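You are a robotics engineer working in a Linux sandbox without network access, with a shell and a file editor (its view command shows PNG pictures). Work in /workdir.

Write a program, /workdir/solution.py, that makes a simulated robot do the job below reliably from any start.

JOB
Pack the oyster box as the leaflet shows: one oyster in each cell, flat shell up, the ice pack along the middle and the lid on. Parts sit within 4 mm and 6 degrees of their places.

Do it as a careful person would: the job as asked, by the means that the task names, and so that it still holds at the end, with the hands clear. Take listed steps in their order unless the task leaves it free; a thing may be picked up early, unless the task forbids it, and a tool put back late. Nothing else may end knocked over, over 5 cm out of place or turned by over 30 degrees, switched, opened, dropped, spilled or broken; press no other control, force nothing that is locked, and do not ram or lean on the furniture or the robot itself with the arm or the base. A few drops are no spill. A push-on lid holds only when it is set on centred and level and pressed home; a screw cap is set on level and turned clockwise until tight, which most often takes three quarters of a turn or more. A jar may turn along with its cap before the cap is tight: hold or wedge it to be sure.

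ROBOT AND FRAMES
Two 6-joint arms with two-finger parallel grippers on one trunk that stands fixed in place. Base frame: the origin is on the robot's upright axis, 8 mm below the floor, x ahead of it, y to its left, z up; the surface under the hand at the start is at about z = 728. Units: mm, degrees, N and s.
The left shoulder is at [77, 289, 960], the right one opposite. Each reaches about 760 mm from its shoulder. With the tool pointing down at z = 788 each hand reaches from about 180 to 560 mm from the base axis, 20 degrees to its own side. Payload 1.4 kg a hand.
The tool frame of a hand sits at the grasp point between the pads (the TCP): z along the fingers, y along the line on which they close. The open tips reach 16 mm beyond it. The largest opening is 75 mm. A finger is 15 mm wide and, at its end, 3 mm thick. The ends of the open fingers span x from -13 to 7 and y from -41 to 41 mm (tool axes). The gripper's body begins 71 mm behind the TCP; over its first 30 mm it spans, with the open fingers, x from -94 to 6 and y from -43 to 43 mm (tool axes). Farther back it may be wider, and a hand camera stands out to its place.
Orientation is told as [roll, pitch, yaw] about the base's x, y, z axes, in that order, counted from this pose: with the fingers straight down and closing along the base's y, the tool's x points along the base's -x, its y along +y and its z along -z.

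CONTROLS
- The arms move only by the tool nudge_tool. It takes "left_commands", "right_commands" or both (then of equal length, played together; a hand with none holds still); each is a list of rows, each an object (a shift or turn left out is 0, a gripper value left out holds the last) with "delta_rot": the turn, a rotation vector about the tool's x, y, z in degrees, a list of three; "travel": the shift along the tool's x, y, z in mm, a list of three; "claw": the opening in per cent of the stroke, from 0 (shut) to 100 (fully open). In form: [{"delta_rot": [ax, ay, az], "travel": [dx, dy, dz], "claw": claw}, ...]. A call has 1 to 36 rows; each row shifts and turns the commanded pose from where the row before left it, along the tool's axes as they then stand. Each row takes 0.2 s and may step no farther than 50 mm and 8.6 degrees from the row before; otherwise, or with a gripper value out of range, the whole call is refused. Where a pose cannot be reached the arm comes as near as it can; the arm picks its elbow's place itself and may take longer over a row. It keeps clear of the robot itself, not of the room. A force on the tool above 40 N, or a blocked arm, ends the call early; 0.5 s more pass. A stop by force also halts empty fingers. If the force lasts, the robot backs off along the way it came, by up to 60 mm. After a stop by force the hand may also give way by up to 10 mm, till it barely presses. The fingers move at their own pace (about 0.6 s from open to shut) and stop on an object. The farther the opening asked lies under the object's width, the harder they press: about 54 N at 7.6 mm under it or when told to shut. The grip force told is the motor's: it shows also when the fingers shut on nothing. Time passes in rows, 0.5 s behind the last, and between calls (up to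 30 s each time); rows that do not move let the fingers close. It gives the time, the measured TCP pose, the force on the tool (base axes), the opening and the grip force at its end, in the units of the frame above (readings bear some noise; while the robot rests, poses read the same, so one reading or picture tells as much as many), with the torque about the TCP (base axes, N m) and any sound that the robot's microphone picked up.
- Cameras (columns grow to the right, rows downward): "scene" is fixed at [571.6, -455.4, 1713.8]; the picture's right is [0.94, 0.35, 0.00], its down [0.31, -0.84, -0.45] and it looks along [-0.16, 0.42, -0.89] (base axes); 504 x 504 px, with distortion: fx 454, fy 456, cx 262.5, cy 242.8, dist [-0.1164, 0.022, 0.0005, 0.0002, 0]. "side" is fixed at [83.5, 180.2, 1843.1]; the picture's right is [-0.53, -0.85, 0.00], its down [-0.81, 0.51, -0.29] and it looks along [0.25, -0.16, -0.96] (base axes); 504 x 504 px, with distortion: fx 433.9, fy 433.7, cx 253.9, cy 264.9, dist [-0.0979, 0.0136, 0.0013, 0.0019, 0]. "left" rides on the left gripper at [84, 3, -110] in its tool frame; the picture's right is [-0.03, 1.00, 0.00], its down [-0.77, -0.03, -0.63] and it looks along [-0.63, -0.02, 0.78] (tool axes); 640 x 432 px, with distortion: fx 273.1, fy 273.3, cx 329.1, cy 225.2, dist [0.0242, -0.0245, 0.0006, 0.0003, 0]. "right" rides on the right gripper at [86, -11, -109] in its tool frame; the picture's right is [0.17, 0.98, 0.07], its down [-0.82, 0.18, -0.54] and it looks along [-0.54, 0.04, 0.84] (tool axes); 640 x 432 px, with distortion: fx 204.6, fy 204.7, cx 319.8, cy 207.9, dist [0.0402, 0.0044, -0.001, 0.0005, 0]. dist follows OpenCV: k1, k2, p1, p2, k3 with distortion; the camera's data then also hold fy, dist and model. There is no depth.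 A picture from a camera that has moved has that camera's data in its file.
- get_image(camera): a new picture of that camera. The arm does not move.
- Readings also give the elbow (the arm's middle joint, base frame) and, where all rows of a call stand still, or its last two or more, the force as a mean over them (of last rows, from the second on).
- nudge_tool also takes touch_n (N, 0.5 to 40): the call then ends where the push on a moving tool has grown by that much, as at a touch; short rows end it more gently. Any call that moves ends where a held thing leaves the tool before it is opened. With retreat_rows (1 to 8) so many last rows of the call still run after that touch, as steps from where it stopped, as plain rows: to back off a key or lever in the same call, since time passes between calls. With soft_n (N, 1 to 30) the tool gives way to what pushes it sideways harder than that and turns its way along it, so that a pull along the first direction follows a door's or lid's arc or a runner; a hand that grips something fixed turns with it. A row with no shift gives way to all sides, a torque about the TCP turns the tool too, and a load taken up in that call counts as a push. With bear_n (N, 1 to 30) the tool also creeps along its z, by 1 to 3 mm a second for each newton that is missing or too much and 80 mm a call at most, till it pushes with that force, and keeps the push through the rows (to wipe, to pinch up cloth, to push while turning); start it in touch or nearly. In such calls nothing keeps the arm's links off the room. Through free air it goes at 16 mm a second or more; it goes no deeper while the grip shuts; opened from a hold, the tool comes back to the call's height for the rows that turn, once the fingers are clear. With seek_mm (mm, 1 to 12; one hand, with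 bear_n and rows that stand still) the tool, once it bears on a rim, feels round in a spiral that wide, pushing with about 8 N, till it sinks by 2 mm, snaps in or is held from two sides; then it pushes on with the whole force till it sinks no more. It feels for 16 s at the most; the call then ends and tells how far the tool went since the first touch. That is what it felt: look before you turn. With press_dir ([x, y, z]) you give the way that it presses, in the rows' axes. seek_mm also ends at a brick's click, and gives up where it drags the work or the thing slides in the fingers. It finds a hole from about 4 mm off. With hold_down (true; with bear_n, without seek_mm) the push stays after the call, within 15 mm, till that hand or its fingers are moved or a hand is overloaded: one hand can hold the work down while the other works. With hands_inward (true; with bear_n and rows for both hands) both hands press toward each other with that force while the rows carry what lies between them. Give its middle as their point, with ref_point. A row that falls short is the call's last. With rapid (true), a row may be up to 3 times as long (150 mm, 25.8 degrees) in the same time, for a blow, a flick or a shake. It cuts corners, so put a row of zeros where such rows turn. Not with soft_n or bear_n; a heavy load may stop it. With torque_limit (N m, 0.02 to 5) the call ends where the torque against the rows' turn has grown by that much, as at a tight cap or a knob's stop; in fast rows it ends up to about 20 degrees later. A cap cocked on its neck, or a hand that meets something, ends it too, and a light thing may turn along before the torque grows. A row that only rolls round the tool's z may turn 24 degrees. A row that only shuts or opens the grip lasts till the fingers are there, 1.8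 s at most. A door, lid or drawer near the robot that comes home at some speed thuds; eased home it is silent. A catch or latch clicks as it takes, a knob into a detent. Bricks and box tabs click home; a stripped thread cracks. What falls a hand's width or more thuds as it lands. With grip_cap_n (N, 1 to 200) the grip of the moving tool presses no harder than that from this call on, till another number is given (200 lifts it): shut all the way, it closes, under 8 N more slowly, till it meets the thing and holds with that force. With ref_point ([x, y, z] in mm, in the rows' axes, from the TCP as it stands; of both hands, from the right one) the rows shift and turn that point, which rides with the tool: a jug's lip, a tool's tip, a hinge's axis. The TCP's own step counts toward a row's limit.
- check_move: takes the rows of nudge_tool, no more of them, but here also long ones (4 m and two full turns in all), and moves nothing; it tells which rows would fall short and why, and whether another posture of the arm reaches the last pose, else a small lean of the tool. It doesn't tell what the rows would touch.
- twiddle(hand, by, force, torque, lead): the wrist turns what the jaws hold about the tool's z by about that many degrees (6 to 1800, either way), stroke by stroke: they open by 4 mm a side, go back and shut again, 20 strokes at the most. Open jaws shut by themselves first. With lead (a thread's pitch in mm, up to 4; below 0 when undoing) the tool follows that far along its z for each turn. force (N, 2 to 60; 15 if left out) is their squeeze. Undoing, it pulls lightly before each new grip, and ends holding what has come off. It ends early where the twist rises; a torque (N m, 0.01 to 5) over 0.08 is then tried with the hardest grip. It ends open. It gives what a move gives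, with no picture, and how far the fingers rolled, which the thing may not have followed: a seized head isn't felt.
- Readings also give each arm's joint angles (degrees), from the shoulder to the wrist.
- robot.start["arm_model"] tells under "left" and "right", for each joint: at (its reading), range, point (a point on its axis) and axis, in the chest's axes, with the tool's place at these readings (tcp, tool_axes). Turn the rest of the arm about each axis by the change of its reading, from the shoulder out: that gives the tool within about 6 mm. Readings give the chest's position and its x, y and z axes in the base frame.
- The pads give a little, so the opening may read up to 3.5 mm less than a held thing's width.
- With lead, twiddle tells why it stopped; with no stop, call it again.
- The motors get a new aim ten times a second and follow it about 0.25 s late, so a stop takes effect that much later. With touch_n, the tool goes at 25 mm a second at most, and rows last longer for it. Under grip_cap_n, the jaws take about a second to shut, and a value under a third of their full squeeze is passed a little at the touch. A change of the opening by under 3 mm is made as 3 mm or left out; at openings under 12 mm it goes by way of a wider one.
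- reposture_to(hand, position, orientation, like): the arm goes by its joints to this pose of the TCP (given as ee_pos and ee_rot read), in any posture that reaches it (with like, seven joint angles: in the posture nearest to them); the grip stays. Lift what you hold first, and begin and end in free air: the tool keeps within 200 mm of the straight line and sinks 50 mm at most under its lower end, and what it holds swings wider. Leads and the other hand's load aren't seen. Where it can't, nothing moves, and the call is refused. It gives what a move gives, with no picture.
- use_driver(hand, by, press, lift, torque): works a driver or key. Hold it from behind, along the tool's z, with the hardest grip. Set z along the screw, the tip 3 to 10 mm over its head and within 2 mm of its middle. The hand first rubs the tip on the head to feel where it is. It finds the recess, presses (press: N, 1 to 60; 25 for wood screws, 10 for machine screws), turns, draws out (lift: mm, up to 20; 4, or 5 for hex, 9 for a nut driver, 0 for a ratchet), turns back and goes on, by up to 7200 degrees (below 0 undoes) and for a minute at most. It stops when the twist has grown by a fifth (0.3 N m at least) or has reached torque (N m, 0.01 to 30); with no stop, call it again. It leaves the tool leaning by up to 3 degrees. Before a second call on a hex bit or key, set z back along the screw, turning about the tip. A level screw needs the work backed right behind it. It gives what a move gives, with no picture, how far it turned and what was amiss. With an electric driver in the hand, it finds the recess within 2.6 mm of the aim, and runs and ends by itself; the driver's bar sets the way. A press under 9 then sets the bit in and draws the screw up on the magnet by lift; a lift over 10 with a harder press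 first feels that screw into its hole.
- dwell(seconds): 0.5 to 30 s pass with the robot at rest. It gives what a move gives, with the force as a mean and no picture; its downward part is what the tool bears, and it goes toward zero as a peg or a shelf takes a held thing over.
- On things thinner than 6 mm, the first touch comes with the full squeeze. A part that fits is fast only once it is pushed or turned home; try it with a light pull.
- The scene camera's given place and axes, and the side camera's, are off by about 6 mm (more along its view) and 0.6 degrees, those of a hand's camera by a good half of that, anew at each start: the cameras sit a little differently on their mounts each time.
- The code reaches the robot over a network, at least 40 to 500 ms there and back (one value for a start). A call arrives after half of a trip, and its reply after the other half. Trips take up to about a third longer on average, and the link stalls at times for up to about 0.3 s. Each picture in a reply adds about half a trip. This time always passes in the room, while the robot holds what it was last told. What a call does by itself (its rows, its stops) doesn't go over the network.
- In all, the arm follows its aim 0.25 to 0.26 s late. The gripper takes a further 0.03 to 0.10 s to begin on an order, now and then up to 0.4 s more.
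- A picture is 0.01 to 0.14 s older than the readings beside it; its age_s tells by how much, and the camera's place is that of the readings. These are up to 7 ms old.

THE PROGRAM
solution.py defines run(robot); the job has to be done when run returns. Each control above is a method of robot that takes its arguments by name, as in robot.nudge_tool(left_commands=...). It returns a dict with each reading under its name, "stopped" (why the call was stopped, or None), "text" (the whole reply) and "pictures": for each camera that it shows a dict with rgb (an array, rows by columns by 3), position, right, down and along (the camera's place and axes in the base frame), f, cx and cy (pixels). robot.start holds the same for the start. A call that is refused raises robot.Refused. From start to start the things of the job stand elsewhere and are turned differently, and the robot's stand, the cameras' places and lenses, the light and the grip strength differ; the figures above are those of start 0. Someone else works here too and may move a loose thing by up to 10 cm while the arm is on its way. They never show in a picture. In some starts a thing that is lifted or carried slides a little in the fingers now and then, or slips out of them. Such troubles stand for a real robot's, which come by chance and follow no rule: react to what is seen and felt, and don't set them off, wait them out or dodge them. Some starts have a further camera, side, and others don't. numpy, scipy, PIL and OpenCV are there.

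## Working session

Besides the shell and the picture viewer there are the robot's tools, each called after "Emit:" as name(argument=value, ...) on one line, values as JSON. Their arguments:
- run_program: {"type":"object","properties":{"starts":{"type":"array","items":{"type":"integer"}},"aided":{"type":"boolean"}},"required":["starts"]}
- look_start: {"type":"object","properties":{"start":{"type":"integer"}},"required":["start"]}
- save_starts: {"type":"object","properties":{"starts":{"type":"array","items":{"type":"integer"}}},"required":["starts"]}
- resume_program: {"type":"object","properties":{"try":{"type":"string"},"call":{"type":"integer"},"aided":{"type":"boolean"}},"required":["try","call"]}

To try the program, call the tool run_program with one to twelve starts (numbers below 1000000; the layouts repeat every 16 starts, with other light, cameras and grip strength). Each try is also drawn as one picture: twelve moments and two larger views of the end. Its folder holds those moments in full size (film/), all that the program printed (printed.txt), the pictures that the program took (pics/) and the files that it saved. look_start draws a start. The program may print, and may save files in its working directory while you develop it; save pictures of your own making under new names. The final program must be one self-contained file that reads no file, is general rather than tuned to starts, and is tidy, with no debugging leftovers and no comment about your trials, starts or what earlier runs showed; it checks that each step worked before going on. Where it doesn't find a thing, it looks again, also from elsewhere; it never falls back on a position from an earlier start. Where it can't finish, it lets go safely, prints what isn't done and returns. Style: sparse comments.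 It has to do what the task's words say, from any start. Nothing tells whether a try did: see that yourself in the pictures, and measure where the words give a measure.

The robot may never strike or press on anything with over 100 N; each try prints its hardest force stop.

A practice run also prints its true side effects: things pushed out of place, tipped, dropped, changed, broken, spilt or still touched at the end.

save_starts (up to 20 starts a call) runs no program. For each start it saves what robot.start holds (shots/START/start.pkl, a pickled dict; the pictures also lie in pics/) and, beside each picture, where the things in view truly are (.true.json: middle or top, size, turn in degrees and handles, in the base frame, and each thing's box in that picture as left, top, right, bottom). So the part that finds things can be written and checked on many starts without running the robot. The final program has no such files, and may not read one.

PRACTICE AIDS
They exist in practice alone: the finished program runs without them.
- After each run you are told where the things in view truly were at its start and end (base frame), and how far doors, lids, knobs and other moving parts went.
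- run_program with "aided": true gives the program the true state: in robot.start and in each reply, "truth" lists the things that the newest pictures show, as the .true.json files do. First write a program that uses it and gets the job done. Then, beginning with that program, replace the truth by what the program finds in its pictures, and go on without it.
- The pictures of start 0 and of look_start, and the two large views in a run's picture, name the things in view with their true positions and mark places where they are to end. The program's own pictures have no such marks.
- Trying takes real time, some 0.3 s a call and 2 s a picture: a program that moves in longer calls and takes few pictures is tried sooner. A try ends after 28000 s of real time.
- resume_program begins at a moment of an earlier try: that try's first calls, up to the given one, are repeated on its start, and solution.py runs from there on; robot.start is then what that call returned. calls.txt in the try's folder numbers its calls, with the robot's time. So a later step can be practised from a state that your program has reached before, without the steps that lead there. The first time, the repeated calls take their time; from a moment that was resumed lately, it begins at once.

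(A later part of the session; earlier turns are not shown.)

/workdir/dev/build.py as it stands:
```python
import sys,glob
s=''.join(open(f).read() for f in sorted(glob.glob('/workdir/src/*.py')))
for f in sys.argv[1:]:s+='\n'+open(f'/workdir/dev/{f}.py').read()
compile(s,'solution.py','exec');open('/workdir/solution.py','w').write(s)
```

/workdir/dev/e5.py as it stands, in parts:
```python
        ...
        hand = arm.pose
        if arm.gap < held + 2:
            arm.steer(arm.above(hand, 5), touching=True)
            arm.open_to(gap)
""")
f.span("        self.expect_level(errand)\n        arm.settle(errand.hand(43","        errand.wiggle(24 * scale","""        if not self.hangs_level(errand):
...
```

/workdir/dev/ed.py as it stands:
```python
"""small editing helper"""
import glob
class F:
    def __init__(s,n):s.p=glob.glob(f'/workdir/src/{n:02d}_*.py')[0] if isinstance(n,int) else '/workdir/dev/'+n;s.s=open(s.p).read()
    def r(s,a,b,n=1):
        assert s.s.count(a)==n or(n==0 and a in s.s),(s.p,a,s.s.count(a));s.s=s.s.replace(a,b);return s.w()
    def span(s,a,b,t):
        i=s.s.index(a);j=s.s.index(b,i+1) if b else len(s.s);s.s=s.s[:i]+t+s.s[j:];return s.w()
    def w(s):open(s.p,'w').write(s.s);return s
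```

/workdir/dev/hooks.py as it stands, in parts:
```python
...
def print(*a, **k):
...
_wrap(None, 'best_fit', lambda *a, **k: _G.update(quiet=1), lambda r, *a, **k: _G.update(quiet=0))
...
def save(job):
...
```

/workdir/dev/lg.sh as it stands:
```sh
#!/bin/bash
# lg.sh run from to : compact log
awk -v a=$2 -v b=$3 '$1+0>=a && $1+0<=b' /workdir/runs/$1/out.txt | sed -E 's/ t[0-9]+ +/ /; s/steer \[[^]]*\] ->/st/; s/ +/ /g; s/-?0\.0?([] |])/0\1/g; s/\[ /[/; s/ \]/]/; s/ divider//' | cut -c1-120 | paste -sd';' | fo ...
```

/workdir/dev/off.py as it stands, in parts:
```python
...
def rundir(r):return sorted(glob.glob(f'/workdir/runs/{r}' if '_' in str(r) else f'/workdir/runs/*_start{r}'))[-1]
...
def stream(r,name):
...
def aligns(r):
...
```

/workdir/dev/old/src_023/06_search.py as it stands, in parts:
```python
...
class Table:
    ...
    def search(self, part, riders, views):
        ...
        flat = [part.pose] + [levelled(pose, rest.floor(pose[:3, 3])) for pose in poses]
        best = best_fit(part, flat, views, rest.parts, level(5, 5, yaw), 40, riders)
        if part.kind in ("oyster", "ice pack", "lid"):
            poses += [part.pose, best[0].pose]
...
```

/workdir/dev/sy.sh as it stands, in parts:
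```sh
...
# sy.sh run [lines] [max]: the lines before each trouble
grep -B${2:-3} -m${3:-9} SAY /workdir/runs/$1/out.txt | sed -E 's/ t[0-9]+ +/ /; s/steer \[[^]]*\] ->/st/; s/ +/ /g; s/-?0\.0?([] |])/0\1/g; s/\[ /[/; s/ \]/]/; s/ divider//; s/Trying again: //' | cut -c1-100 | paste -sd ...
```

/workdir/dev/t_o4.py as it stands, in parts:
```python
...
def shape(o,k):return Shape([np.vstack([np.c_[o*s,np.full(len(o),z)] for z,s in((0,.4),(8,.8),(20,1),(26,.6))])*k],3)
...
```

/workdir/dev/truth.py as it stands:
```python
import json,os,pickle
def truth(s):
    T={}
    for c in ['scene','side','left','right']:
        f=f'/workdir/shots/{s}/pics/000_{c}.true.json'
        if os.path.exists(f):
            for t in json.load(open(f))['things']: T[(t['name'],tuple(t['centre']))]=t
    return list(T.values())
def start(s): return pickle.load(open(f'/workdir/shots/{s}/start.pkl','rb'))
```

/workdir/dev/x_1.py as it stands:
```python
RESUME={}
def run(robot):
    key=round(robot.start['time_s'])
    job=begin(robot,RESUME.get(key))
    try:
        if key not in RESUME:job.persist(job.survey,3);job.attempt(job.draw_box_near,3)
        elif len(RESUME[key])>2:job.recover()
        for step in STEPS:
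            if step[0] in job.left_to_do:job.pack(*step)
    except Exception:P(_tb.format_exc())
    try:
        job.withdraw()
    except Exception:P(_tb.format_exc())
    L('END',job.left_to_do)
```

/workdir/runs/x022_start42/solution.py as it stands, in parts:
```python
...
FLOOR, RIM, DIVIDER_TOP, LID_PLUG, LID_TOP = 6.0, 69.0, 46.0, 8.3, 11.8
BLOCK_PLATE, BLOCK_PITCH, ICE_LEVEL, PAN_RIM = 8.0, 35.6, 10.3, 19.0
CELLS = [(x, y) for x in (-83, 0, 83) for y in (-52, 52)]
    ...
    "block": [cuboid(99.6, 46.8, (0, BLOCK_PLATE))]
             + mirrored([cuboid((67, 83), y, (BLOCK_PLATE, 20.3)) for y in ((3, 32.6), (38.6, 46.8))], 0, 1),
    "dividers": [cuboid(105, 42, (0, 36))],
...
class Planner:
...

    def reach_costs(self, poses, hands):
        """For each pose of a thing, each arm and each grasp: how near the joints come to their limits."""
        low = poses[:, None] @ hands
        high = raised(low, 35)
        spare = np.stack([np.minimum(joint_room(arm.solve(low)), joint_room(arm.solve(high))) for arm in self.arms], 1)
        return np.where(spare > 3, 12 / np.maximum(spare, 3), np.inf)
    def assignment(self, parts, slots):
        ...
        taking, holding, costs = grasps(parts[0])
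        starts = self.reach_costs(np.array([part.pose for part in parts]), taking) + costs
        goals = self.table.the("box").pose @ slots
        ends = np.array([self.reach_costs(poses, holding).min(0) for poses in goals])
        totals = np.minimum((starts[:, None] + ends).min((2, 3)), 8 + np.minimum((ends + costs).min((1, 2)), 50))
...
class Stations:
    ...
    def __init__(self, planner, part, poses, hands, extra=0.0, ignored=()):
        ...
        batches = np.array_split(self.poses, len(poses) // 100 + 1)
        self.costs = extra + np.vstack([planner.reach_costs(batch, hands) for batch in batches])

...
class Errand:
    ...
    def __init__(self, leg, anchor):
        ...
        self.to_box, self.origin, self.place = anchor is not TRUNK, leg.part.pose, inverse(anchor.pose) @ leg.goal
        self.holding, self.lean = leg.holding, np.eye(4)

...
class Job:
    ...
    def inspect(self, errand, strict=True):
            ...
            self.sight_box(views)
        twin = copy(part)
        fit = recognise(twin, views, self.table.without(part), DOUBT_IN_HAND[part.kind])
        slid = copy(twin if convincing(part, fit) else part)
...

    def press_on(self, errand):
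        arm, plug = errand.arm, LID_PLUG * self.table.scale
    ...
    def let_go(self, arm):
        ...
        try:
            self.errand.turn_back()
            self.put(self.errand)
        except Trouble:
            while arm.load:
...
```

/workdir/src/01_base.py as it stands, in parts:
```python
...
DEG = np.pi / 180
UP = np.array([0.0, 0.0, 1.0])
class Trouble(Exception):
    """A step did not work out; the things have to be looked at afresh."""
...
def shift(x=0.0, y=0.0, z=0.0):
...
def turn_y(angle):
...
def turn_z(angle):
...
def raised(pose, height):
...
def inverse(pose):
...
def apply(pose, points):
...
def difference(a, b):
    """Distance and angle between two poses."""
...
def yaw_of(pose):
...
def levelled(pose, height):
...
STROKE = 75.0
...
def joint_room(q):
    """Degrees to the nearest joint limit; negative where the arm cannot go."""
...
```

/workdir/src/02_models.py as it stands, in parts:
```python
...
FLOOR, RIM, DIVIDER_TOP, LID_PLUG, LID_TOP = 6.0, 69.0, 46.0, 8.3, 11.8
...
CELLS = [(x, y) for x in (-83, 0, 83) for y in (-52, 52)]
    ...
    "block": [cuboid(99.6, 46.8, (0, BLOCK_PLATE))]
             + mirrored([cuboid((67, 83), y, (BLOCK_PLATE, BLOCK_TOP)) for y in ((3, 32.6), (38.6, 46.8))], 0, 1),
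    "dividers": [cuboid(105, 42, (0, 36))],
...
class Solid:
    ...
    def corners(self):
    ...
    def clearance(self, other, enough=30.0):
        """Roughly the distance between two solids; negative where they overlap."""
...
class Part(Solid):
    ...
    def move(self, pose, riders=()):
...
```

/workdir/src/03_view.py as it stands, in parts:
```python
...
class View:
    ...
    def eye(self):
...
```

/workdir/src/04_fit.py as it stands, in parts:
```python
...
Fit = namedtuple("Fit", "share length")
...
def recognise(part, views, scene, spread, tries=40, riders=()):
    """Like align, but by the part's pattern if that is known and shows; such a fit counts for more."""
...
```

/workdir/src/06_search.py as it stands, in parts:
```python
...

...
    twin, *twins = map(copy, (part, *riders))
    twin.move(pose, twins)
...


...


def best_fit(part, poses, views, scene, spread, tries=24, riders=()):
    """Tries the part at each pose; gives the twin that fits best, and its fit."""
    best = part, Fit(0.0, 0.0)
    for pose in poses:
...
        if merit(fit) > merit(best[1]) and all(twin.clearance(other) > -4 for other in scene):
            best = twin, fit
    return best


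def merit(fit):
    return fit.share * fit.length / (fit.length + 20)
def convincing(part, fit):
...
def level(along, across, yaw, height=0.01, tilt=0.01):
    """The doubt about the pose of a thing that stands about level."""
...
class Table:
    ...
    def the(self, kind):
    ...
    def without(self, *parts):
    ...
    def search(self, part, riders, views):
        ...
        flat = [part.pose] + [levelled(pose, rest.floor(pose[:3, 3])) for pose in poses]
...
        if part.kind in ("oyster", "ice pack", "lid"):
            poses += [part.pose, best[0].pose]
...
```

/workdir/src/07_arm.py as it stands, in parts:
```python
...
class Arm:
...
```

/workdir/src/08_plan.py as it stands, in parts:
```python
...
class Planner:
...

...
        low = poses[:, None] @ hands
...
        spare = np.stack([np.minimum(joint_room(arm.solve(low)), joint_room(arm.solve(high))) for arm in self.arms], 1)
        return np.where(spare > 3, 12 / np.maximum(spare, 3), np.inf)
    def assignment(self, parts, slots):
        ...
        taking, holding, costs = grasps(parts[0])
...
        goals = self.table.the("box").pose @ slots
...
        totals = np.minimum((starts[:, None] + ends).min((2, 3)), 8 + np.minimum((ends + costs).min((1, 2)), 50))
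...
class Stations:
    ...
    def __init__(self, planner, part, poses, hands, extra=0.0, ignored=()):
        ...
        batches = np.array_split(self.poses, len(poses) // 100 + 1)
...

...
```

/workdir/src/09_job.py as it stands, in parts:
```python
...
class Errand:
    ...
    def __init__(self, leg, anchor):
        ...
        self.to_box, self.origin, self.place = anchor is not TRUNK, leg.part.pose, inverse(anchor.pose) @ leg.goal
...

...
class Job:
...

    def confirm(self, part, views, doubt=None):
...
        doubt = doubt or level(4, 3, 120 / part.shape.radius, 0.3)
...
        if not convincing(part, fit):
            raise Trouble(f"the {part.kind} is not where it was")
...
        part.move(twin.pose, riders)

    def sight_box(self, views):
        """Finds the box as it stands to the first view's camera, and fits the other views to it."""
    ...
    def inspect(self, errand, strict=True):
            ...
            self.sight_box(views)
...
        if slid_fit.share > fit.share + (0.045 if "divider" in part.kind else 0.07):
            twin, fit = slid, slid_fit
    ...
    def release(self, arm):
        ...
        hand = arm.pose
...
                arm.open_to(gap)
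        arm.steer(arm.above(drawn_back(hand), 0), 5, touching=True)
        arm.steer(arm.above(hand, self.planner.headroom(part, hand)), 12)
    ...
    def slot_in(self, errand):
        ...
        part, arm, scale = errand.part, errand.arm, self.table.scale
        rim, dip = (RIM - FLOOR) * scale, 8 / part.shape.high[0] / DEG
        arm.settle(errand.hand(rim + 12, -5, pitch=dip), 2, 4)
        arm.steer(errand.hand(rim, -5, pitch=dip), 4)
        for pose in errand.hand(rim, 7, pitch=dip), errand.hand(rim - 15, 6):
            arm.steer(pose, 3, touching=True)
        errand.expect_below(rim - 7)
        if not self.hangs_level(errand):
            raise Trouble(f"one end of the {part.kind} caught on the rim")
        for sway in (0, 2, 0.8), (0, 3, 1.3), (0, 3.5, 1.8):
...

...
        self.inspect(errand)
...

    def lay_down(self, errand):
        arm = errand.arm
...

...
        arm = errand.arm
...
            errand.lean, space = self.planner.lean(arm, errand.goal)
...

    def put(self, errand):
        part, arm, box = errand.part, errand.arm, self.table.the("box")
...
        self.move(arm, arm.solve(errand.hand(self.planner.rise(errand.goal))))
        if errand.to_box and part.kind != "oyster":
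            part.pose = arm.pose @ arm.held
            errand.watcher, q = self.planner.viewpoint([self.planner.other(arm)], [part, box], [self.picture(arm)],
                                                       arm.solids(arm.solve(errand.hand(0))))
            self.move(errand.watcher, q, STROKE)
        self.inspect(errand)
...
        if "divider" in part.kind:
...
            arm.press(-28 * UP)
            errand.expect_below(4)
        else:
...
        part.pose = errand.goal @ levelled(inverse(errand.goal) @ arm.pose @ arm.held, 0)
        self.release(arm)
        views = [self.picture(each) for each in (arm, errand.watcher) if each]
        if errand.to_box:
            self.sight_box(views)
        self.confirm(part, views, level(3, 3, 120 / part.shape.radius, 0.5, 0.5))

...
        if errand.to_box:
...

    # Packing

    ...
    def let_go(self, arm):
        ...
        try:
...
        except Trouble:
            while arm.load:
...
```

```bash
cd /workdir/dev; export OMP_NUM_THREADS=1 OPENBLAS_NUM_THREADS=1; grep -c "def refit" ../src/06_search.py; python3 - <<'E'
from ed import F
f=F(6)
f.span("def best_fit(","def merit(",'''def fit_twin(part, pose, views, scene, spread, tries, riders=()):
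    """A twin of the part, fitted from this pose on, and its fit."""
    twin, *twins = map(copy, (part, *riders))
    twin.move(pose, twins)
    return twin, recognise(twin, views, scene, spread, tries, twins)


def fit_twice(part, pose, views, scene, spread, riders):
    """Like fit_twin, with a second, wider try in case the first one took the wrong edges."""
    twin, fit = fit_twin(part, pose, views, scene, spread, 150, riders)
    if fit.share < 0.9:
        second = fit_twin(part, twin.pose, views, scene, np.multiply(spread, level(1.5, 1.5, 1.5, 1, 1)), 150, riders)
        if merit(second[1]) > merit(fit) + 0.04:
            return second
    return twin, fit


def best_fit(part, poses, views, scene, spread, tries=24, riders=()):
    """Tries the part at each pose; gives the twin that fits best, and its fit."""
    best = part, Fit(0.0, 0.0)
    for pose in poses:
        twin, fit = fit_twin(part, pose, views, scene, spread, tries, riders)
        if merit(fit) > merit(best[1]) and all(twin.clearance(other) > -4 for other in scene):
            best = twin, fit
    return best


''')
f.r('''        best = best_fit(part, flat, views, rest.parts, level(5, 5, yaw), 40, riders)
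''','''        rough = best_fit(part, flat, views, rest.parts, level(5, 5, yaw), 40, riders)[0]
        best = fit_twice(part, rough.pose, views, rest.parts, level(4, 4, yaw / 2), riders)
''')
f=F(9)
f.span("    def confirm(","    def sight_box(",'''    def confirm(self, part, views, doubt=None):
        """Corrects the pose of a standing part from these views. A divider's block goes along with it."""
        riders, block = self.riders(part), self.table.the("block")
        doubt = doubt or level(4, 3, 120 / part.shape.radius, 0.3)
        twin, fit = fit_twice(part, part.pose, views, self.table.without(part, *riders), doubt, riders)
        if not convincing(part, fit):
            raise Trouble(f"the {part.kind} is not where it was")
        if "divider" in part.kind and part in self.riders(block):
            riders = [other for other in (block, *self.riders(block)) if other is not part]
        part.move(twin.pose, riders)

''')
f.span("        twin = copy(part)\n        fit = recognise","        if slid_fit.share",'''        scene = self.table.without(part)
        twin, fit = fit_twin(part, part.pose, views, scene, DOUBT_IN_HAND[part.kind], 40)
        slid, slid_fit = fit_twin(part, (twin if convincing(part, fit) else part).pose, views, scene, DOUBT_SLID, 150)
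''')
f.r('''        if arm.gap < held + 2:
            arm.steer(arm.above(hand, 5), touching=True)
            arm.open_to(gap)
''','''        for height in 4, 8:
            if arm.gap < held + 3.5:
                arm.steer(arm.above(hand, height), touching=True)
                arm.open_to(gap)
''')
f.span("    def press_on(","    def lay_down(",'''    def ease_in(self, errand, depth, sway):
        """Lowers a part into a shallow seat."""
        arm, depth = errand.arm, depth * self.table.scale
        arm.steer(errand.hand(depth + 5), 4)
        self.inspect(errand)
        arm.settle(errand.hand(depth + 4), 1, 6)
        errand.wiggle(depth + 2, -4, sway)

''')
f.span("    def put(","    # Packing",'''    def hold_suits(self, errand):
        """Whether the part, as it now sits in the fingers, can be brought into its place."""
        arm = errand.arm
        if errand.part.kind == "oyster":
            errand.lean, space = self.planner.lean(arm, errand.goal)
            return space > -3.5
        height = 50 if "divider" in errand.part.kind else 10
        return difference(errand.hand(height) @ arm.held, errand.goal)[1] < 2.5

    def put(self, errand):
        part, arm, box = errand.part, errand.arm, self.table.the("box")
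        may_turn_back = errand.to_box and not self.planner.in_box(errand.origin)
        errand.tries += 1
        if may_turn_back and errand.tries > 3:
            return self.put_back(errand)
        self.move(arm, arm.solve(errand.hand(self.planner.rise(errand.goal))))
        if errand.to_box and part.kind != "oyster":
            part.pose = arm.pose @ arm.held
            errand.watcher, q = self.planner.viewpoint([self.planner.other(arm)], [part, box], [self.picture(arm)],
                                                       arm.solids(arm.solve(errand.hand(0))))
            self.move(errand.watcher, q, STROKE)
        self.inspect(errand)
        if errand.to_box and not self.hold_suits(errand) and may_turn_back:
            return self.put_back(errand)
        if "divider" in part.kind:
            return self.put_divider(errand)
        if errand.to_box and part.kind == "lid":
            self.ease_in(errand, LID_PLUG, (2, 2, 0.5))
            arm.press(-28 * UP)
            errand.expect_below(4)
        else:
            self.lay_down(errand)
        part.pose = errand.goal @ levelled(inverse(errand.goal) @ arm.pose @ arm.held, 0)
        self.release(arm)
        views = [self.picture(each) for each in (arm, errand.watcher) if each]
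        if errand.to_box:
            self.sight_box(views)
        self.confirm(part, views, level(3, 3, 120 / part.shape.radius, 0.5, 0.5))

    def put_divider(self, errand):
        if errand.to_box:
            self.slot_in(errand)
        else:
            self.ease_in(errand, BLOCK_TOP - BLOCK_PLATE, (0, 2, 0.8))
            errand.expect_below(4)
        errand.part.pose = errand.goal
        self.release(errand.arm)

    def put_back(self, errand):
        errand.turn_back()
        self.put(errand)

''')
f.r('''            self.errand.turn_back()
            self.put(self.errand)
        except''','''            self.put_back(self.errand)
        except''')
f.r("self.holding, self.lean = leg.holding, np.eye(4)","self.holding, self.lean, self.tries = leg.holding, np.eye(4), 0")
f=F(2)
f.r("BLOCK_PLATE, BLOCK_PITCH, ICE_LEVEL, PAN_RIM = 8.0, 35.6, 10.3, 19.0","BLOCK_PLATE, BLOCK_TOP, BLOCK_PITCH, ICE_LEVEL, PAN_RIM = 8.0, 20.3, 35.6, 10.3, 19.0")
f.r("(BLOCK_PLATE, 20.3)","(BLOCK_PLATE, BLOCK_TOP)")
f=F(8)
f.r('''    def reach_costs(self, poses, hands):
        """For each pose of a thing, each arm and each grasp: how near the joints come to their limits."""
        low = poses[:, None] @ hands
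        high = raised(low, 35)
''','''    def reach_costs(self, part, poses, hands):
        """For each pose of a part, each arm and each grasp: how near the joints come to their limits."""
        low = poses[:, None] @ hands
        high = raised(low, 55 if "divider" in part.kind and self.in_box(poses).all() else 35)
''')
f.r("self.reach_costs(np.array(","self.reach_costs(parts[0], np.array(")
f.r("self.reach_costs(poses, holding)","self.reach_costs(parts[0], poses, holding)")
f.r("planner.reach_costs(batch, hands)","planner.reach_costs(part, batch, hands)")
E
sed -i "s/^Part.failed_grasps = (); Solid.berth = 0/Part.failed_grasps = (); Solid.berth = 0; Errand.tries = 0/" hooks.py
python3 build.py hooks x_1; cat tp.sh; timeout 570 bash tp.sh | cut -c1-330
```

```text
0
(python3 t_plan.py 16 17 18 19 20 21 22 23 > /tmp/a.txt 2>&1 & python3 t_plan.py 24 25 26 27 28 29 30 31 > /tmp/b.txt 2>&1; wait); cat /tmp/a.txt /tmp/b.txt | python3 -c "
import sys,re
for l in sys.stdin:
    p=l.strip().split('| ');print(l[:2],' | '.join(re.sub(' +',' ',x) for x in p if re.search('BOX|slide|FAIL|p-?(3|4)\\\\d|^t |Error',x))[:330])"
16 
   
   
   
Ty TypeError: Planner.reach_costs() missing 1 required positional argument: 'hands'
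24 
   
   
   
Ty TypeError: Planner.reach_costs() missing 1 required positional argument: 'hands'
```

```bash
cd /workdir/dev; export OMP_NUM_THREADS=1 OPENBLAS_NUM_THREADS=1; cat t_plan.py; grep -n reach_costs ../src/*.py
```

```text
from off import *
def desc(g):
    z=g[:3,2];return 'x%.0f p%.0f r%.0f'%(apply(g,PAD)[0],np.arcsin(g[2,0])/DEG,np.arcsin(g[2,1])/DEG)
for s in map(int,sys.argv[1:]):
    C,tb=pickle.load(open(f'/tmp/G{s}.pkl','rb'));tb.resize(tb.height,tb.scale);tb.surely_top=np.vstack([p.corners for p in tb.parts]);pl=Planner(C.arms,tb);k=tb.scale;box=tb.the('box');t=time.time()
    for a in C.arms:a.q=a.aim=a.home
    def go(p,places):
        goals=[box.pose@x for x in places]
        print(p.kind[:2],end=':')
        for n in range(4):
            l=pl.carry(p,goals)
            if not l or l.strain>6:
                S=pl.slides_into_reach(p)
                for m in S:print('slide',m.part.kind,desc(m.taking),(m.goal-m.part.pose)[:2,3],round(wrap(yaw_of(m.goal)-yaw_of(m.part.pose))),end=',');m.part.move(m.goal,tb.riders(m.part))
                if S:continue
                if not l:print('FAIL',end=' ');p.pose=goals[0];return
            X=l.goal;print(l.arm.side[0].upper(),desc(l.taking),end=',' if X[2,3]>tb.height+1 else 'T,');p.pose=X
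            if pl.in_box(X):break
        print(end='| ')
    both=lambda x,y,z,w=0:[shift(x*k,y*k,z*k)@turn_z(w+a) for a in(0,180)]
    print(s,end=' ')
    l=pl.box_slide()
    if l:print('BOX',l.arm.side,desc(l.taking),(l.goal-l.part.pose)[:2,3],round(wrap(yaw_of(l.goal)-yaw_of(l.part.pose))),end=' | ');box.move(l.goal)
    go(tb.the('long'),both(0,0,FLOOR))
    for p,x in zip(tb.every('short'),(-41,41)):go(p,both(x,0,FLOOR,90))
    O=tb.every('oyster');tk,hd,base=all_grasps('oyster',k);S=pl.reach_costs(np.array([o.pose for o in O]),tk)+base;R=[]
    for w in(90,-90):
        cells=np.array([shift(x*k,y*k,FLOOR*k)@turn_z(w) for x,y in CELLS]);E=pl.reach_costs(box.pose@cells,hd)
        c=np.minimum((S[:,None]+E).min((2,3)),8+(E+base).min((1,2)).clip(0,50));i,j=linear_sum_assignment(c);R.append((c[i,j].sum(),c[i,j],cells[j]))
    _,c,cells=min(R,key=lambda r:r[0])
    for i in np.argsort(c):go(O[i],[cells[i]])
    go(tb.the('ice pack'),both(0,0,DIVIDER_TOP));go(tb.the('lid'),both(0,0,RIM-LID_PLUG));print('t %.0f'%(time.time()-t),flush=True)
../src/08_plan.py:191:    def reach_costs(self, part, poses, hands):
../src/08_plan.py:201:        starts = self.reach_costs(parts[0], np.array([part.pose for part in parts]), taking) + costs
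../src/08_plan.py:203:        ends = np.array([self.reach_costs(parts[0], poses, holding).min(0) for poses in goals])
../src/08_plan.py:310:        self.costs = extra + np.vstack([planner.reach_costs(part, batch, hands) for batch in batches])
```

```bash
cd /workdir/dev; export OMP_NUM_THREADS=1 OPENBLAS_NUM_THREADS=1; sed -i 's/pl.reach_costs(/pl.reach_costs(O[0],/g' t_plan.py; timeout 575 bash tp.sh | cut -c1-230; cat /tmp/a.txt /tmp/b.txt | grep -o "\(lo\|sh\):[^|]*" | sed 's/.*,\([LR]\)/\1/' | paste -sd' ' | cut -c1-1500
```

```text
16 t 13
17 17 BOX left x0 p-5 r0 [-24. 24.] -16  | sh:slide lid x0 p0 r0 [-60. 12.] 0,slide block x79 p-15 r0 [-96. -24.] 0,L x-23 p-5 r0, | t 25
18 sh:slide lid x0 p0 r0 [-72. 0.] -8,slide block x74 p-20 r0 [-108. -36.] 0,L x22 p-5 r0, | ic:slide ice pack x-72 p-45 r-4 [-144. -48.] 8,R x-22 p-20 r0, | t 61
19 ic:slide ice pack x22 p-35 r0 [-60. -48.] 0,L x0 p-30 r4, | t 16
20 sh:slide lid x0 p0 r0 [-36. 0.] 0,slide block x75 p-10 r0 [-48. -12.] 0,L x22 p5 r4, | oy:R x-8 p-30 r0, | ic:slide ice pack x73 p-40 r8 [-72. -96.] 16,R x22 p-40 r4, | t 40
21 ic:slide ice pack x-21 p-45 r0 [-144. 96.] 8,L x0 p5 r0, | t 86
22 oy:R x-7 p-30 r4, | ic:R x-20 p-35 r0, | t 16
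23 sh:slide block x79 p-15 r0 [-48. -48.] -8,L x23 p0 r0, | oy:R x-8 p-30 r0, | oy:L x-8 p-30 r-8, | ic:slide ice pack x-77 p-45 r0 [-60. -72.] -16,R x-23 p-35 r0,L x0 p-10 r0, | t 48
24 t 12
25 t 33
26 26 BOX left x0 p-10 r0 [-36. -12.] 0  | lo:slide block x70 p-25 r0 [-84. -48.] -16,L x0 p-10 r0, | oy:L x-7 p-30 r8, | t 38
27 27 BOX left x0 p-5 r0 [-36. -12.] -16  | lo:slide lid x0 p-5 r0 [-72. 108.] -24,slide block x76 p-40 r0 [-180. -48.] -24,L x0 p-5 r0, | oy:R x-8 p-30 r0, | ic:slide ice pack x-22 p15 r8 [ -60. -108.] 8,R x-22 p-15 r-4, | t 35
28 ic:R x-21 p-30 r-8, | t 35
29 t 64
30 sh:slide lid x0 p-5 r0 [-12. 12.] -8,slide block x77 p-10 r0 [-36. -24.] -8,L x23 p-25 r-4, | t 24
31 ic:R x21 p-35 r8, | t 83
lo:L x0 p-10 r0, sh:L x22 p10 r0, sh:L x22 p10 r8, lo:L x15 p5 r4, L x-23 p-5 r0, sh:L x23 p5 r0, lo:L x14 p10 r8, L x22 p-5 r0, sh:L x22 p0 r4, lo:L x0 p0 r0, sh:L x-22 p0 r0, sh:L x-22 p-5 r0, lo:L x0 p0 r0, sh:L x22 p5 r8, L x22 p5 r4, lo:L x0 p0 r0, sh:L x-21 p-5 r0, sh:L x-21 p-10 r0, lo:L x0 p-5 r0, sh:L x-20 p-10 r-4, sh:L x20 p10 r0, lo:L x0 p0 r4, L x23 p0 r0, sh:L x23 p5 r4, lo:L x0 p0 r0, sh:L x-21 p0 r0, sh:L x-21 p-5 r0, lo:L x0 p0 r0, sh:L x-21 p0 r0, sh:L x-21 p0 r0, L x0 p-10 r0, sh:L x21 p5 r0, sh:L x21 p5 r4, L x0 p-5 r0, sh:L x-22 p-10 r0, sh:L x22 p-15 r0, lo:L x0 p-10 r0, sh:L x21 p-15 r0, sh:L x21 p-15 r0, lo:L x0 p0 r0, sh:L x-21 p0 r0, sh:L x-21 p-5 r0, lo:L x0 p10 r0, sh:L x23 p5 r8, L x23 p-25 r-4, lo:L x0 p0 r0, sh:L x-21 p-5 r0, sh:L x-21 p-5 r0,
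```

```bash
cd /workdir/dev; grep "^219 " ../runs/023_start62/calls.txt; grep "^219 " ../runs/023_start62/texts.txt | cut -c1-120; T=$(grep "^219 " ../runs/023_start62/calls.txt | awk '{print int($2)}'); python3 - <<E
from ed import F
F('x_1.py').span("RESUME={","\ndef run","RESUME={t:('023_start62',219) for t in range($T-2,$T+4)}")
E
head -1 x_1.py; python3 build.py hooks x_1
```

```text
219 566.3 s get_image
219 get_image {'camera': 'right'} real 0.8 taken
RESUME={t:('023_start62',219) for t in range(566-2,566+4)}
```

Emit:
resume_program(try="023_start62", call=219, aided=true)

```text
start 62: the program ran to its end; ended at 1423 s after 385 calls; force stops 0; side effects: none; picture: runs/024_start62/film.png
truly, at the start (base frame, mm): oyster box middle [450.0, 105.0, 758.0], turned -139.0 degrees; long divider middle [599.0, 390.0, 751.0], turned -103.0 degrees; short divider middle [635.0, 381.0, 751.0], turned 77.0 degrees; short divider middle [671.0, 373.0, 751.0], turned 77.0 degrees; cupped oyster middle [392.0, -157.0, 746.0], turned 75.0 degrees; cupped oyster middle [377.0, -224.0, 746.0], turned 123.0 degrees; cupped oyster middle [357.0, -314.0, 746.0], turned 86.0 degrees; cupped oyster middle [299.0, -109.0, 746.0], turned 39.0 degrees; cupped oyster middle [280.0, -188.0, 746.0], turned 33.0 degrees; cupped oyster middle [258.0, -267.0, 746.0], turned 27.0 degrees; ice pack middle [575.0, -222.0, 732.0], turned 168.0 degrees; box lid middle [451.0, 437.0, 738.0], turned -99.0 degrees; ice pan middle [322.0, -206.0, 732.0], turned -108.0 degrees; divider block middle [635.0, 381.0, 733.0], turned -103.0 degrees
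truly, at the end (base frame, mm): oyster box middle [421.0, 78.0, 758.0], turned -134.0 degrees; long divider middle [421.0, 78.0, 748.0], turned 46.0 degrees; short divider middle [392.0, 48.0, 748.0], turned 136.0 degrees; short divider middle [450.0, 109.0, 748.0], turned 136.0 degrees; cupped oyster middle [459.0, 41.0, 741.0], turned 45.0 degrees; cupped oyster middle [398.0, -22.0, 741.0], turned 46.0 degrees; cupped oyster middle [383.0, 118.0, 741.0], turned 45.0 degrees; cupped oyster middle [442.0, 175.0, 741.0], turned 47.0 degrees; cupped oyster middle [517.0, 103.0, 741.0], turned 46.0 degrees; cupped oyster middle [322.0, 55.0, 741.0], turned 47.0 degrees; ice pack middle [418.0, 78.0, 778.0], turned -134.0 degrees; box lid middle [421.0, 79.0, 800.0], turned -134.0 degrees; ice pan middle [322.0, -207.0, 732.0], turned -108.0 degrees; yellow gift tin middle [218.0, -757.0, 733.0], turned -15.0 degrees; divider block middle [636.0, 378.0, 733.0], turned -104.0 degrees
Trying again: the short divider caught on something.
Trying again: the short divider caught on something.
Trying again: the short divider caught on something.
Trying again: the short divider caught on something.
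```

```bash
cd /workdir/dev; export OMP_NUM_THREADS=1; grep "GRIP\|SAY\|PUT\|height\|RELEASE" ../runs/024_start62/out.txt | sed -E 's/ t[0-9]+ +/ /' | head -32 | paste -sd';'; echo; grep -A28 "GRIP.*ice" ../runs/024_start62/out.txt | tail -0; grep "MISFIT.*ice\|RELEASE" ../runs/024_start62/out.txt | tail -4; python3 bt.py 023 2>&1 | tail -8| cut -c1-250
```

```text
219 PUT short divider;229 height 58.4;229 SAY Trying again: the short divider caught on something.;235 PUT short divider;246 height 59.4;246 SAY Trying again: the short divider caught on something.;251 PUT short divider;261 height 59.1;261 SAY Trying again: the short divider caught on something.;266 PUT short divider;266 PUT short divider;278 height 2.1;278 RELEASE [-5.8  1.3  2.6  0.1  1.3  0.2];282 GRIP left short divider [620. 341. 730.] x23 p0 r4 to [447. 104. 728.];292 PUT short divider;302 height 59.3;302 SAY Trying again: the short divider caught on something.;307 PUT short divider;318 height 47.5;326 height 1.0;330 RELEASE [ 0.5 -0.6  0.6  0.1 -0.  -0. ];334 GRIP left block [590. 357. 723.] x77 p-10 r0 to [635. 381. 722.];350 GRIP right oyster [ 378. -225.  732.] x-8 p0 r-4 to [399. -23. 728.];358 PUT oyster;362 height 13.4;367 height -0.1;372 height -0.5;376 height 0.2;377 RELEASE [ 0.8  0.   0.8 -0.2 -1.  -0.4];382 GRIP left oyster [ 299. -109.  732.] x-8 p-5 r4 to [439. 173. 729.];391 PUT oyster;395 height 15.4

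528 t1271   RELEASE [-0.6  0.  -0.8 -0.4 -0.6  0. ]
567 t1340   RELEASE [ 0.1 -1.3 -1.2 -0.4  0.2  0.6]
573 t1347  MISFIT 0.45 ice pack [ 1.1 -1.2 -0.8  1.2 -0.2  0.5]
596 t1404   RELEASE [ 1.6 -0.1 -1.   0.1 -0.   0.2]
023_start42 k0.934/0.935 -0,-0,-0/0.1,1.1,-1 L82 | 1,1,-0/1.6,1.0,0 L82 | 1,-0,-2/0.2,-0.4,-2 L82 | 1,1,0/-0.0,3.0,0 L82 | -0,-0,0/-0.9,0.2,0 L82 | -1,1,-0/-1.4,1.2,-1 L82
023_start44 k0.953/0.949 -2,-0,-0/-2.3,0.5,-1 L82 | -1,-0,-0/-1.5,-0.8,-1 L82 | -0,-1,-0/-0.7,-0.4,-1 L82 | -2,-1,-1/-1.2,-0.2,-1 L82 | -1,-1,1/-1.6,-0.0,-0 L82 | -0,-0,-0/-0.9,-0.7,-1 L82
023_start54 k0.925/0.924 2,1,-2/1.4,1.8,-1 L82 | -2,-0,-2/-2.1,1.0,-1 L82 | 2,1,-0/1.3,1.1,-0 L82 | -1,-1,-1/-1.7,0.9,-0 L82 | -1,0,-0/-2.1,1.2,-0 L82 | -1,0,1/-1.1,1.4,2 L82
023_start60 k0.951/0.949 -1,-0,0/-1.6,0.2,1 L82 | 1,0,1/0.4,1.0,1 L82 | -1,1,0/-0.6,0.8,0 L82 | -0,-1,0/-1.4,1.0,1 L82 | 0,-0,1/-0.4,1.2,1 L82 | -2,0,-0/-2.4,0.8,0 L82
023_start61 k0.951/0.949 
023_start62 k1.025/0.949 
```

```bash
cd /workdir/dev; export OMP_NUM_THREADS=1; cat > bv.py <<'E'
"""bv.py run kind a b: believed and true pose of the held part in the box frame"""
from off import *
import re
r,kind,lo,hi=sys.argv[1],sys.argv[2],int(sys.argv[3]),int(sys.argv[4])
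call={int(m[2]):int(m[1]) for m in re.finditer(r'^(\d+) t\d+ +align#(\d+)',open(rundir(r)+'/out.txt').read(),re.M)}
T=dict(stream(r,'truth'));box=None;last={}
for n,a,b,V,sc,sp in aligns(r):
    c=call[n]
    if b.kind=='box':box=b
    if kind in b.kind and lo<=c<=hi and box:last[c]=(b,box,V)
for c,(b,box,V) in last.items():
    tt=[t for k in(c-1,c) if k in T for t in T[k]]
    tb=[t for t in tt if t['name']=='oyster box'];td=[t for t in tt if kind in t['name']]
    if not tb or not td:continue
    tb=tb[0];td=min(td,key=lambda t:np.linalg.norm(t['centre']-b.middle))
    B=shift(*tb['centre'][:2],tb['foot_top_z'][0])@turn_z(tb['yaw']+180*round((yaw_of(box.pose)-tb['yaw'])/180))
    print(c,'bel',apply(inverse(box.pose),b.middle).round(1),'zspan %.0f'%np.ptp(b.corners[:,2]),'dir',(inverse(box.pose)@b.pose)[:3,0].round(2),'true',apply(inverse(B),np.array(td['centre'])).round(1),'zspan %.0f'%np.ptp(td['foot_top_z']),'size',np.round(td['size']),np.round(tb['size']),'k %.3f'%b.scale)
E
python3 bv.py 023_start62 short 215 345; python3 bv.py 024_start62 short 292 330; ./lg.sh 024_start62 292 322
```

```text
225 bel [31.5 -3.2 90.8] zspan 69 dir [-0.01 -0.99  0.13] true [31.1 -3.4 90. ] zspan 68 size [207.   4.  41.] [264. 221.  71.] k 1.025
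242 bel [ 42.3  -1.  104.6] zspan 62 dir [ 0.   -1.    0.09] true [ 41.7  -1.4 103. ] zspan 59 size [207.   4.  41.] [264. 221.  71.] k 1.025
258 bel [ 40.9   2.3 105. ] zspan 58 dir [-0.   -1.    0.08] true [ 40.3   1.4 103. ] zspan 59 size [207.   4.  41.] [264. 221.  71.] k 1.025
273 bel [ 42.6  -4.2 100.3] zspan 60 dir [-0.   -1.    0.09] true [42.3 -5.  99. ] zspan 61 size [207.   4.  41.] [264. 221.  71.] k 1.025
280 bel [ 42.7 -13.1  81.8] zspan 62 dir [-0.   -0.99  0.1 ] true [ 42.2 -13.5  81. ] zspan 63 size [207.   4.  41.] [264. 221.  71.] k 1.025
292 bel [ 41.3  -3.4 105. ] zspan 64 dir [-0.01 -0.99  0.11] true [ 41.   -3.5 103. ] zspan 63 size [207.   4.  41.] [264. 221.  71.] k 1.025
308 bel [41.4 -1.3 99.4] zspan 60 dir [-0.   -1.    0.09] true [41.7 -1.4 99. ] zspan 61 size [207.   4.  41.] [264. 221.  71.] k 1.025
323 bel [ 41.7  -1.2 104.1] zspan 65 dir [-0.   -0.99  0.11] true [ 41.7  -1.4 102. ] zspan 63 size [207.   4.  41.] [264. 221.  71.] k 1.025
342 bel [ 41.9  -1.8 100.7] zspan 64 dir [ 0.   -0.99  0.1 ] true [ 41.7  -1.4 100. ] zspan 61 size [207.   4.  41.] [264. 221.  71.] k 1.025
297 bel [ 39.5   1.7 102.9] zspan 44 dir [-0.01 -1.   -0.02] true [ 38.2   2.2 102. ] zspan 43 size [207.   4.  41.] [264. 221.  71.] k 1.025
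314 bel [ 40.8   0.2 105. ] zspan 42 dir [ 0. -1. -0.] true [ 41.1   2.1 103. ] zspan 46 size [207.   4.  41.] [264. 221.  71.] k 1.025
320 bel [39.6 -3.5 77.4] zspan 48 dir [-0.   -1.   -0.04] true [38.9 -1.4 73. ] zspan 49 size [207.   4.  41.] [264. 221.  71.] k 1.025
325 bel [42.  -1.4 50.6] zspan 41 dir [ 0. -1. -0.] true [41.7 -0.  48. ] zspan 43 size [207.   4.  41.] [264. 221.  71.] k 1.025
330 bel [43.6 -1.6 25.3] zspan 42 dir [-0. -1.  0.] true [42.4  0.7 25. ] zspan 41 size [207.   4.  41.] [264. 221.  71.] k 1.025
292 st [1.3 -0.4 7.1|-0.1 -0.4 -0.1];292 PUT short;297 align#21 box 0.92 1148 [0.5 0.2 -0.6 -0.4 -0.2 -0.1];297 align#22 short 0.96 246 [-0.1 0.3 0.8 -0.1 0.4 -0.3];297 align#23 short 0.96 246 [0 0 0 0 0 0];298 st [1.7 -1.0 -1.2|0 0.1 0];299 st [-0.7 0 -0.7|-0.1 -0.2 0];300 st [0.3 0 -1.2|0.3 0.1 0];301 st [-3.7 3.3 0.8|0.3 1.0 -0.1];302 st [-6.3 3.7 9.7|1.4 0.7 0];302 height 59.3;302 SAY Trying again: the short caught on something.;302 ck;302 RECOVER short;303 st [0.3 0.2 -3.0|0.2 0 0];307 align#24 box 0.93 1029 [0 0 0 0 0 0];307 SEARCH box [418. 74. 722.] 0.93 1029;307 LOCATED box [418. 74. 722.];307 ck;307 PUT short;314 align#25 box 0.91 1205 [0 -0.4 -0.5 -0.3 0 -0.2];314 align#26 short 0.93 227 [0.2 0.1 1.6 -0.1 -0.1 0.2];314 align#27 short 0.93 227 [0 0 0.1 0 0 0];315 st [-0.4 -0.9 -1.8|-0.5 0.2 0];316 st [2.2 -0.5 4.1|-0.4 -0.5 0];317 st [-3.6 2.8 4.0|0.8 0.5 0.1];318 st [-2.8 2.1 -2.1|0.4 0.7 -0.1];318 height 47.5;320 align#28 box 0.81 1181 [0.9 1.1 -2.1 -0.2 0.5 -0.3];320 align#29 box 0.82 1178 [-0.2 0 -0.3 0 0.2 0];320 align#30 short 0.95 220 [-0.5 0 0.4 0 1.4 -0.2];320 align#31 short 0.96 219 [0 0 0 0 0 0];321 st [-0.7 1.8 -3.2|0.2 0.5 0.2];322 st [-0.7 1.5 -3.3|0 0.6 0]
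```

```bash
cd /workdir/dev; python3 - <<'E'
from ed import F
f=F(9)
f.span("        rim, dip = (RIM - FLOOR)","        errand.expect_below(rim - 7)",'''        rim, dip = (RIM - FLOOR) * scale, 8 / part.shape.high[0] / DEG
        dipped = raised(errand.goal @ [turn_y(dip), turn_y(-dip)] @ inverse(arm.held), rim)
        end = (1, -1)[joint_room(arm.solve(dipped)).argmax()]
        arm.settle(errand.hand(rim + 12, -5 * end, pitch=dip * end), 2, 4)
        arm.steer(errand.hand(rim, -5 * end, pitch=dip * end), 4)
        for pose in errand.hand(rim, 7 * end, pitch=dip * end), errand.hand(rim - 15, 6 * end):
            arm.steer(pose, 3, touching=True)
''')
F('x_1.py').span("RESUME={","\ndef run","RESUME={}")
E
grep -n "def raised" -A4 ../src/01_base.py; grep -n "def joint_room" -A4 ../src/01_base.py; python3 build.py hooks x_1
```

```text
51:def raised(pose, height):
52-    return shift(z=height) @ pose
53-
54-
55-def inverse(pose):
201:def joint_room(q):
202-    """Degrees to the nearest joint limit; negative where the arm cannot go."""
203-    return np.nan_to_num(np.minimum(q - JOINT_LOW, JOINT_HIGH - q).min(-1), nan=-99)
204-
205-
```

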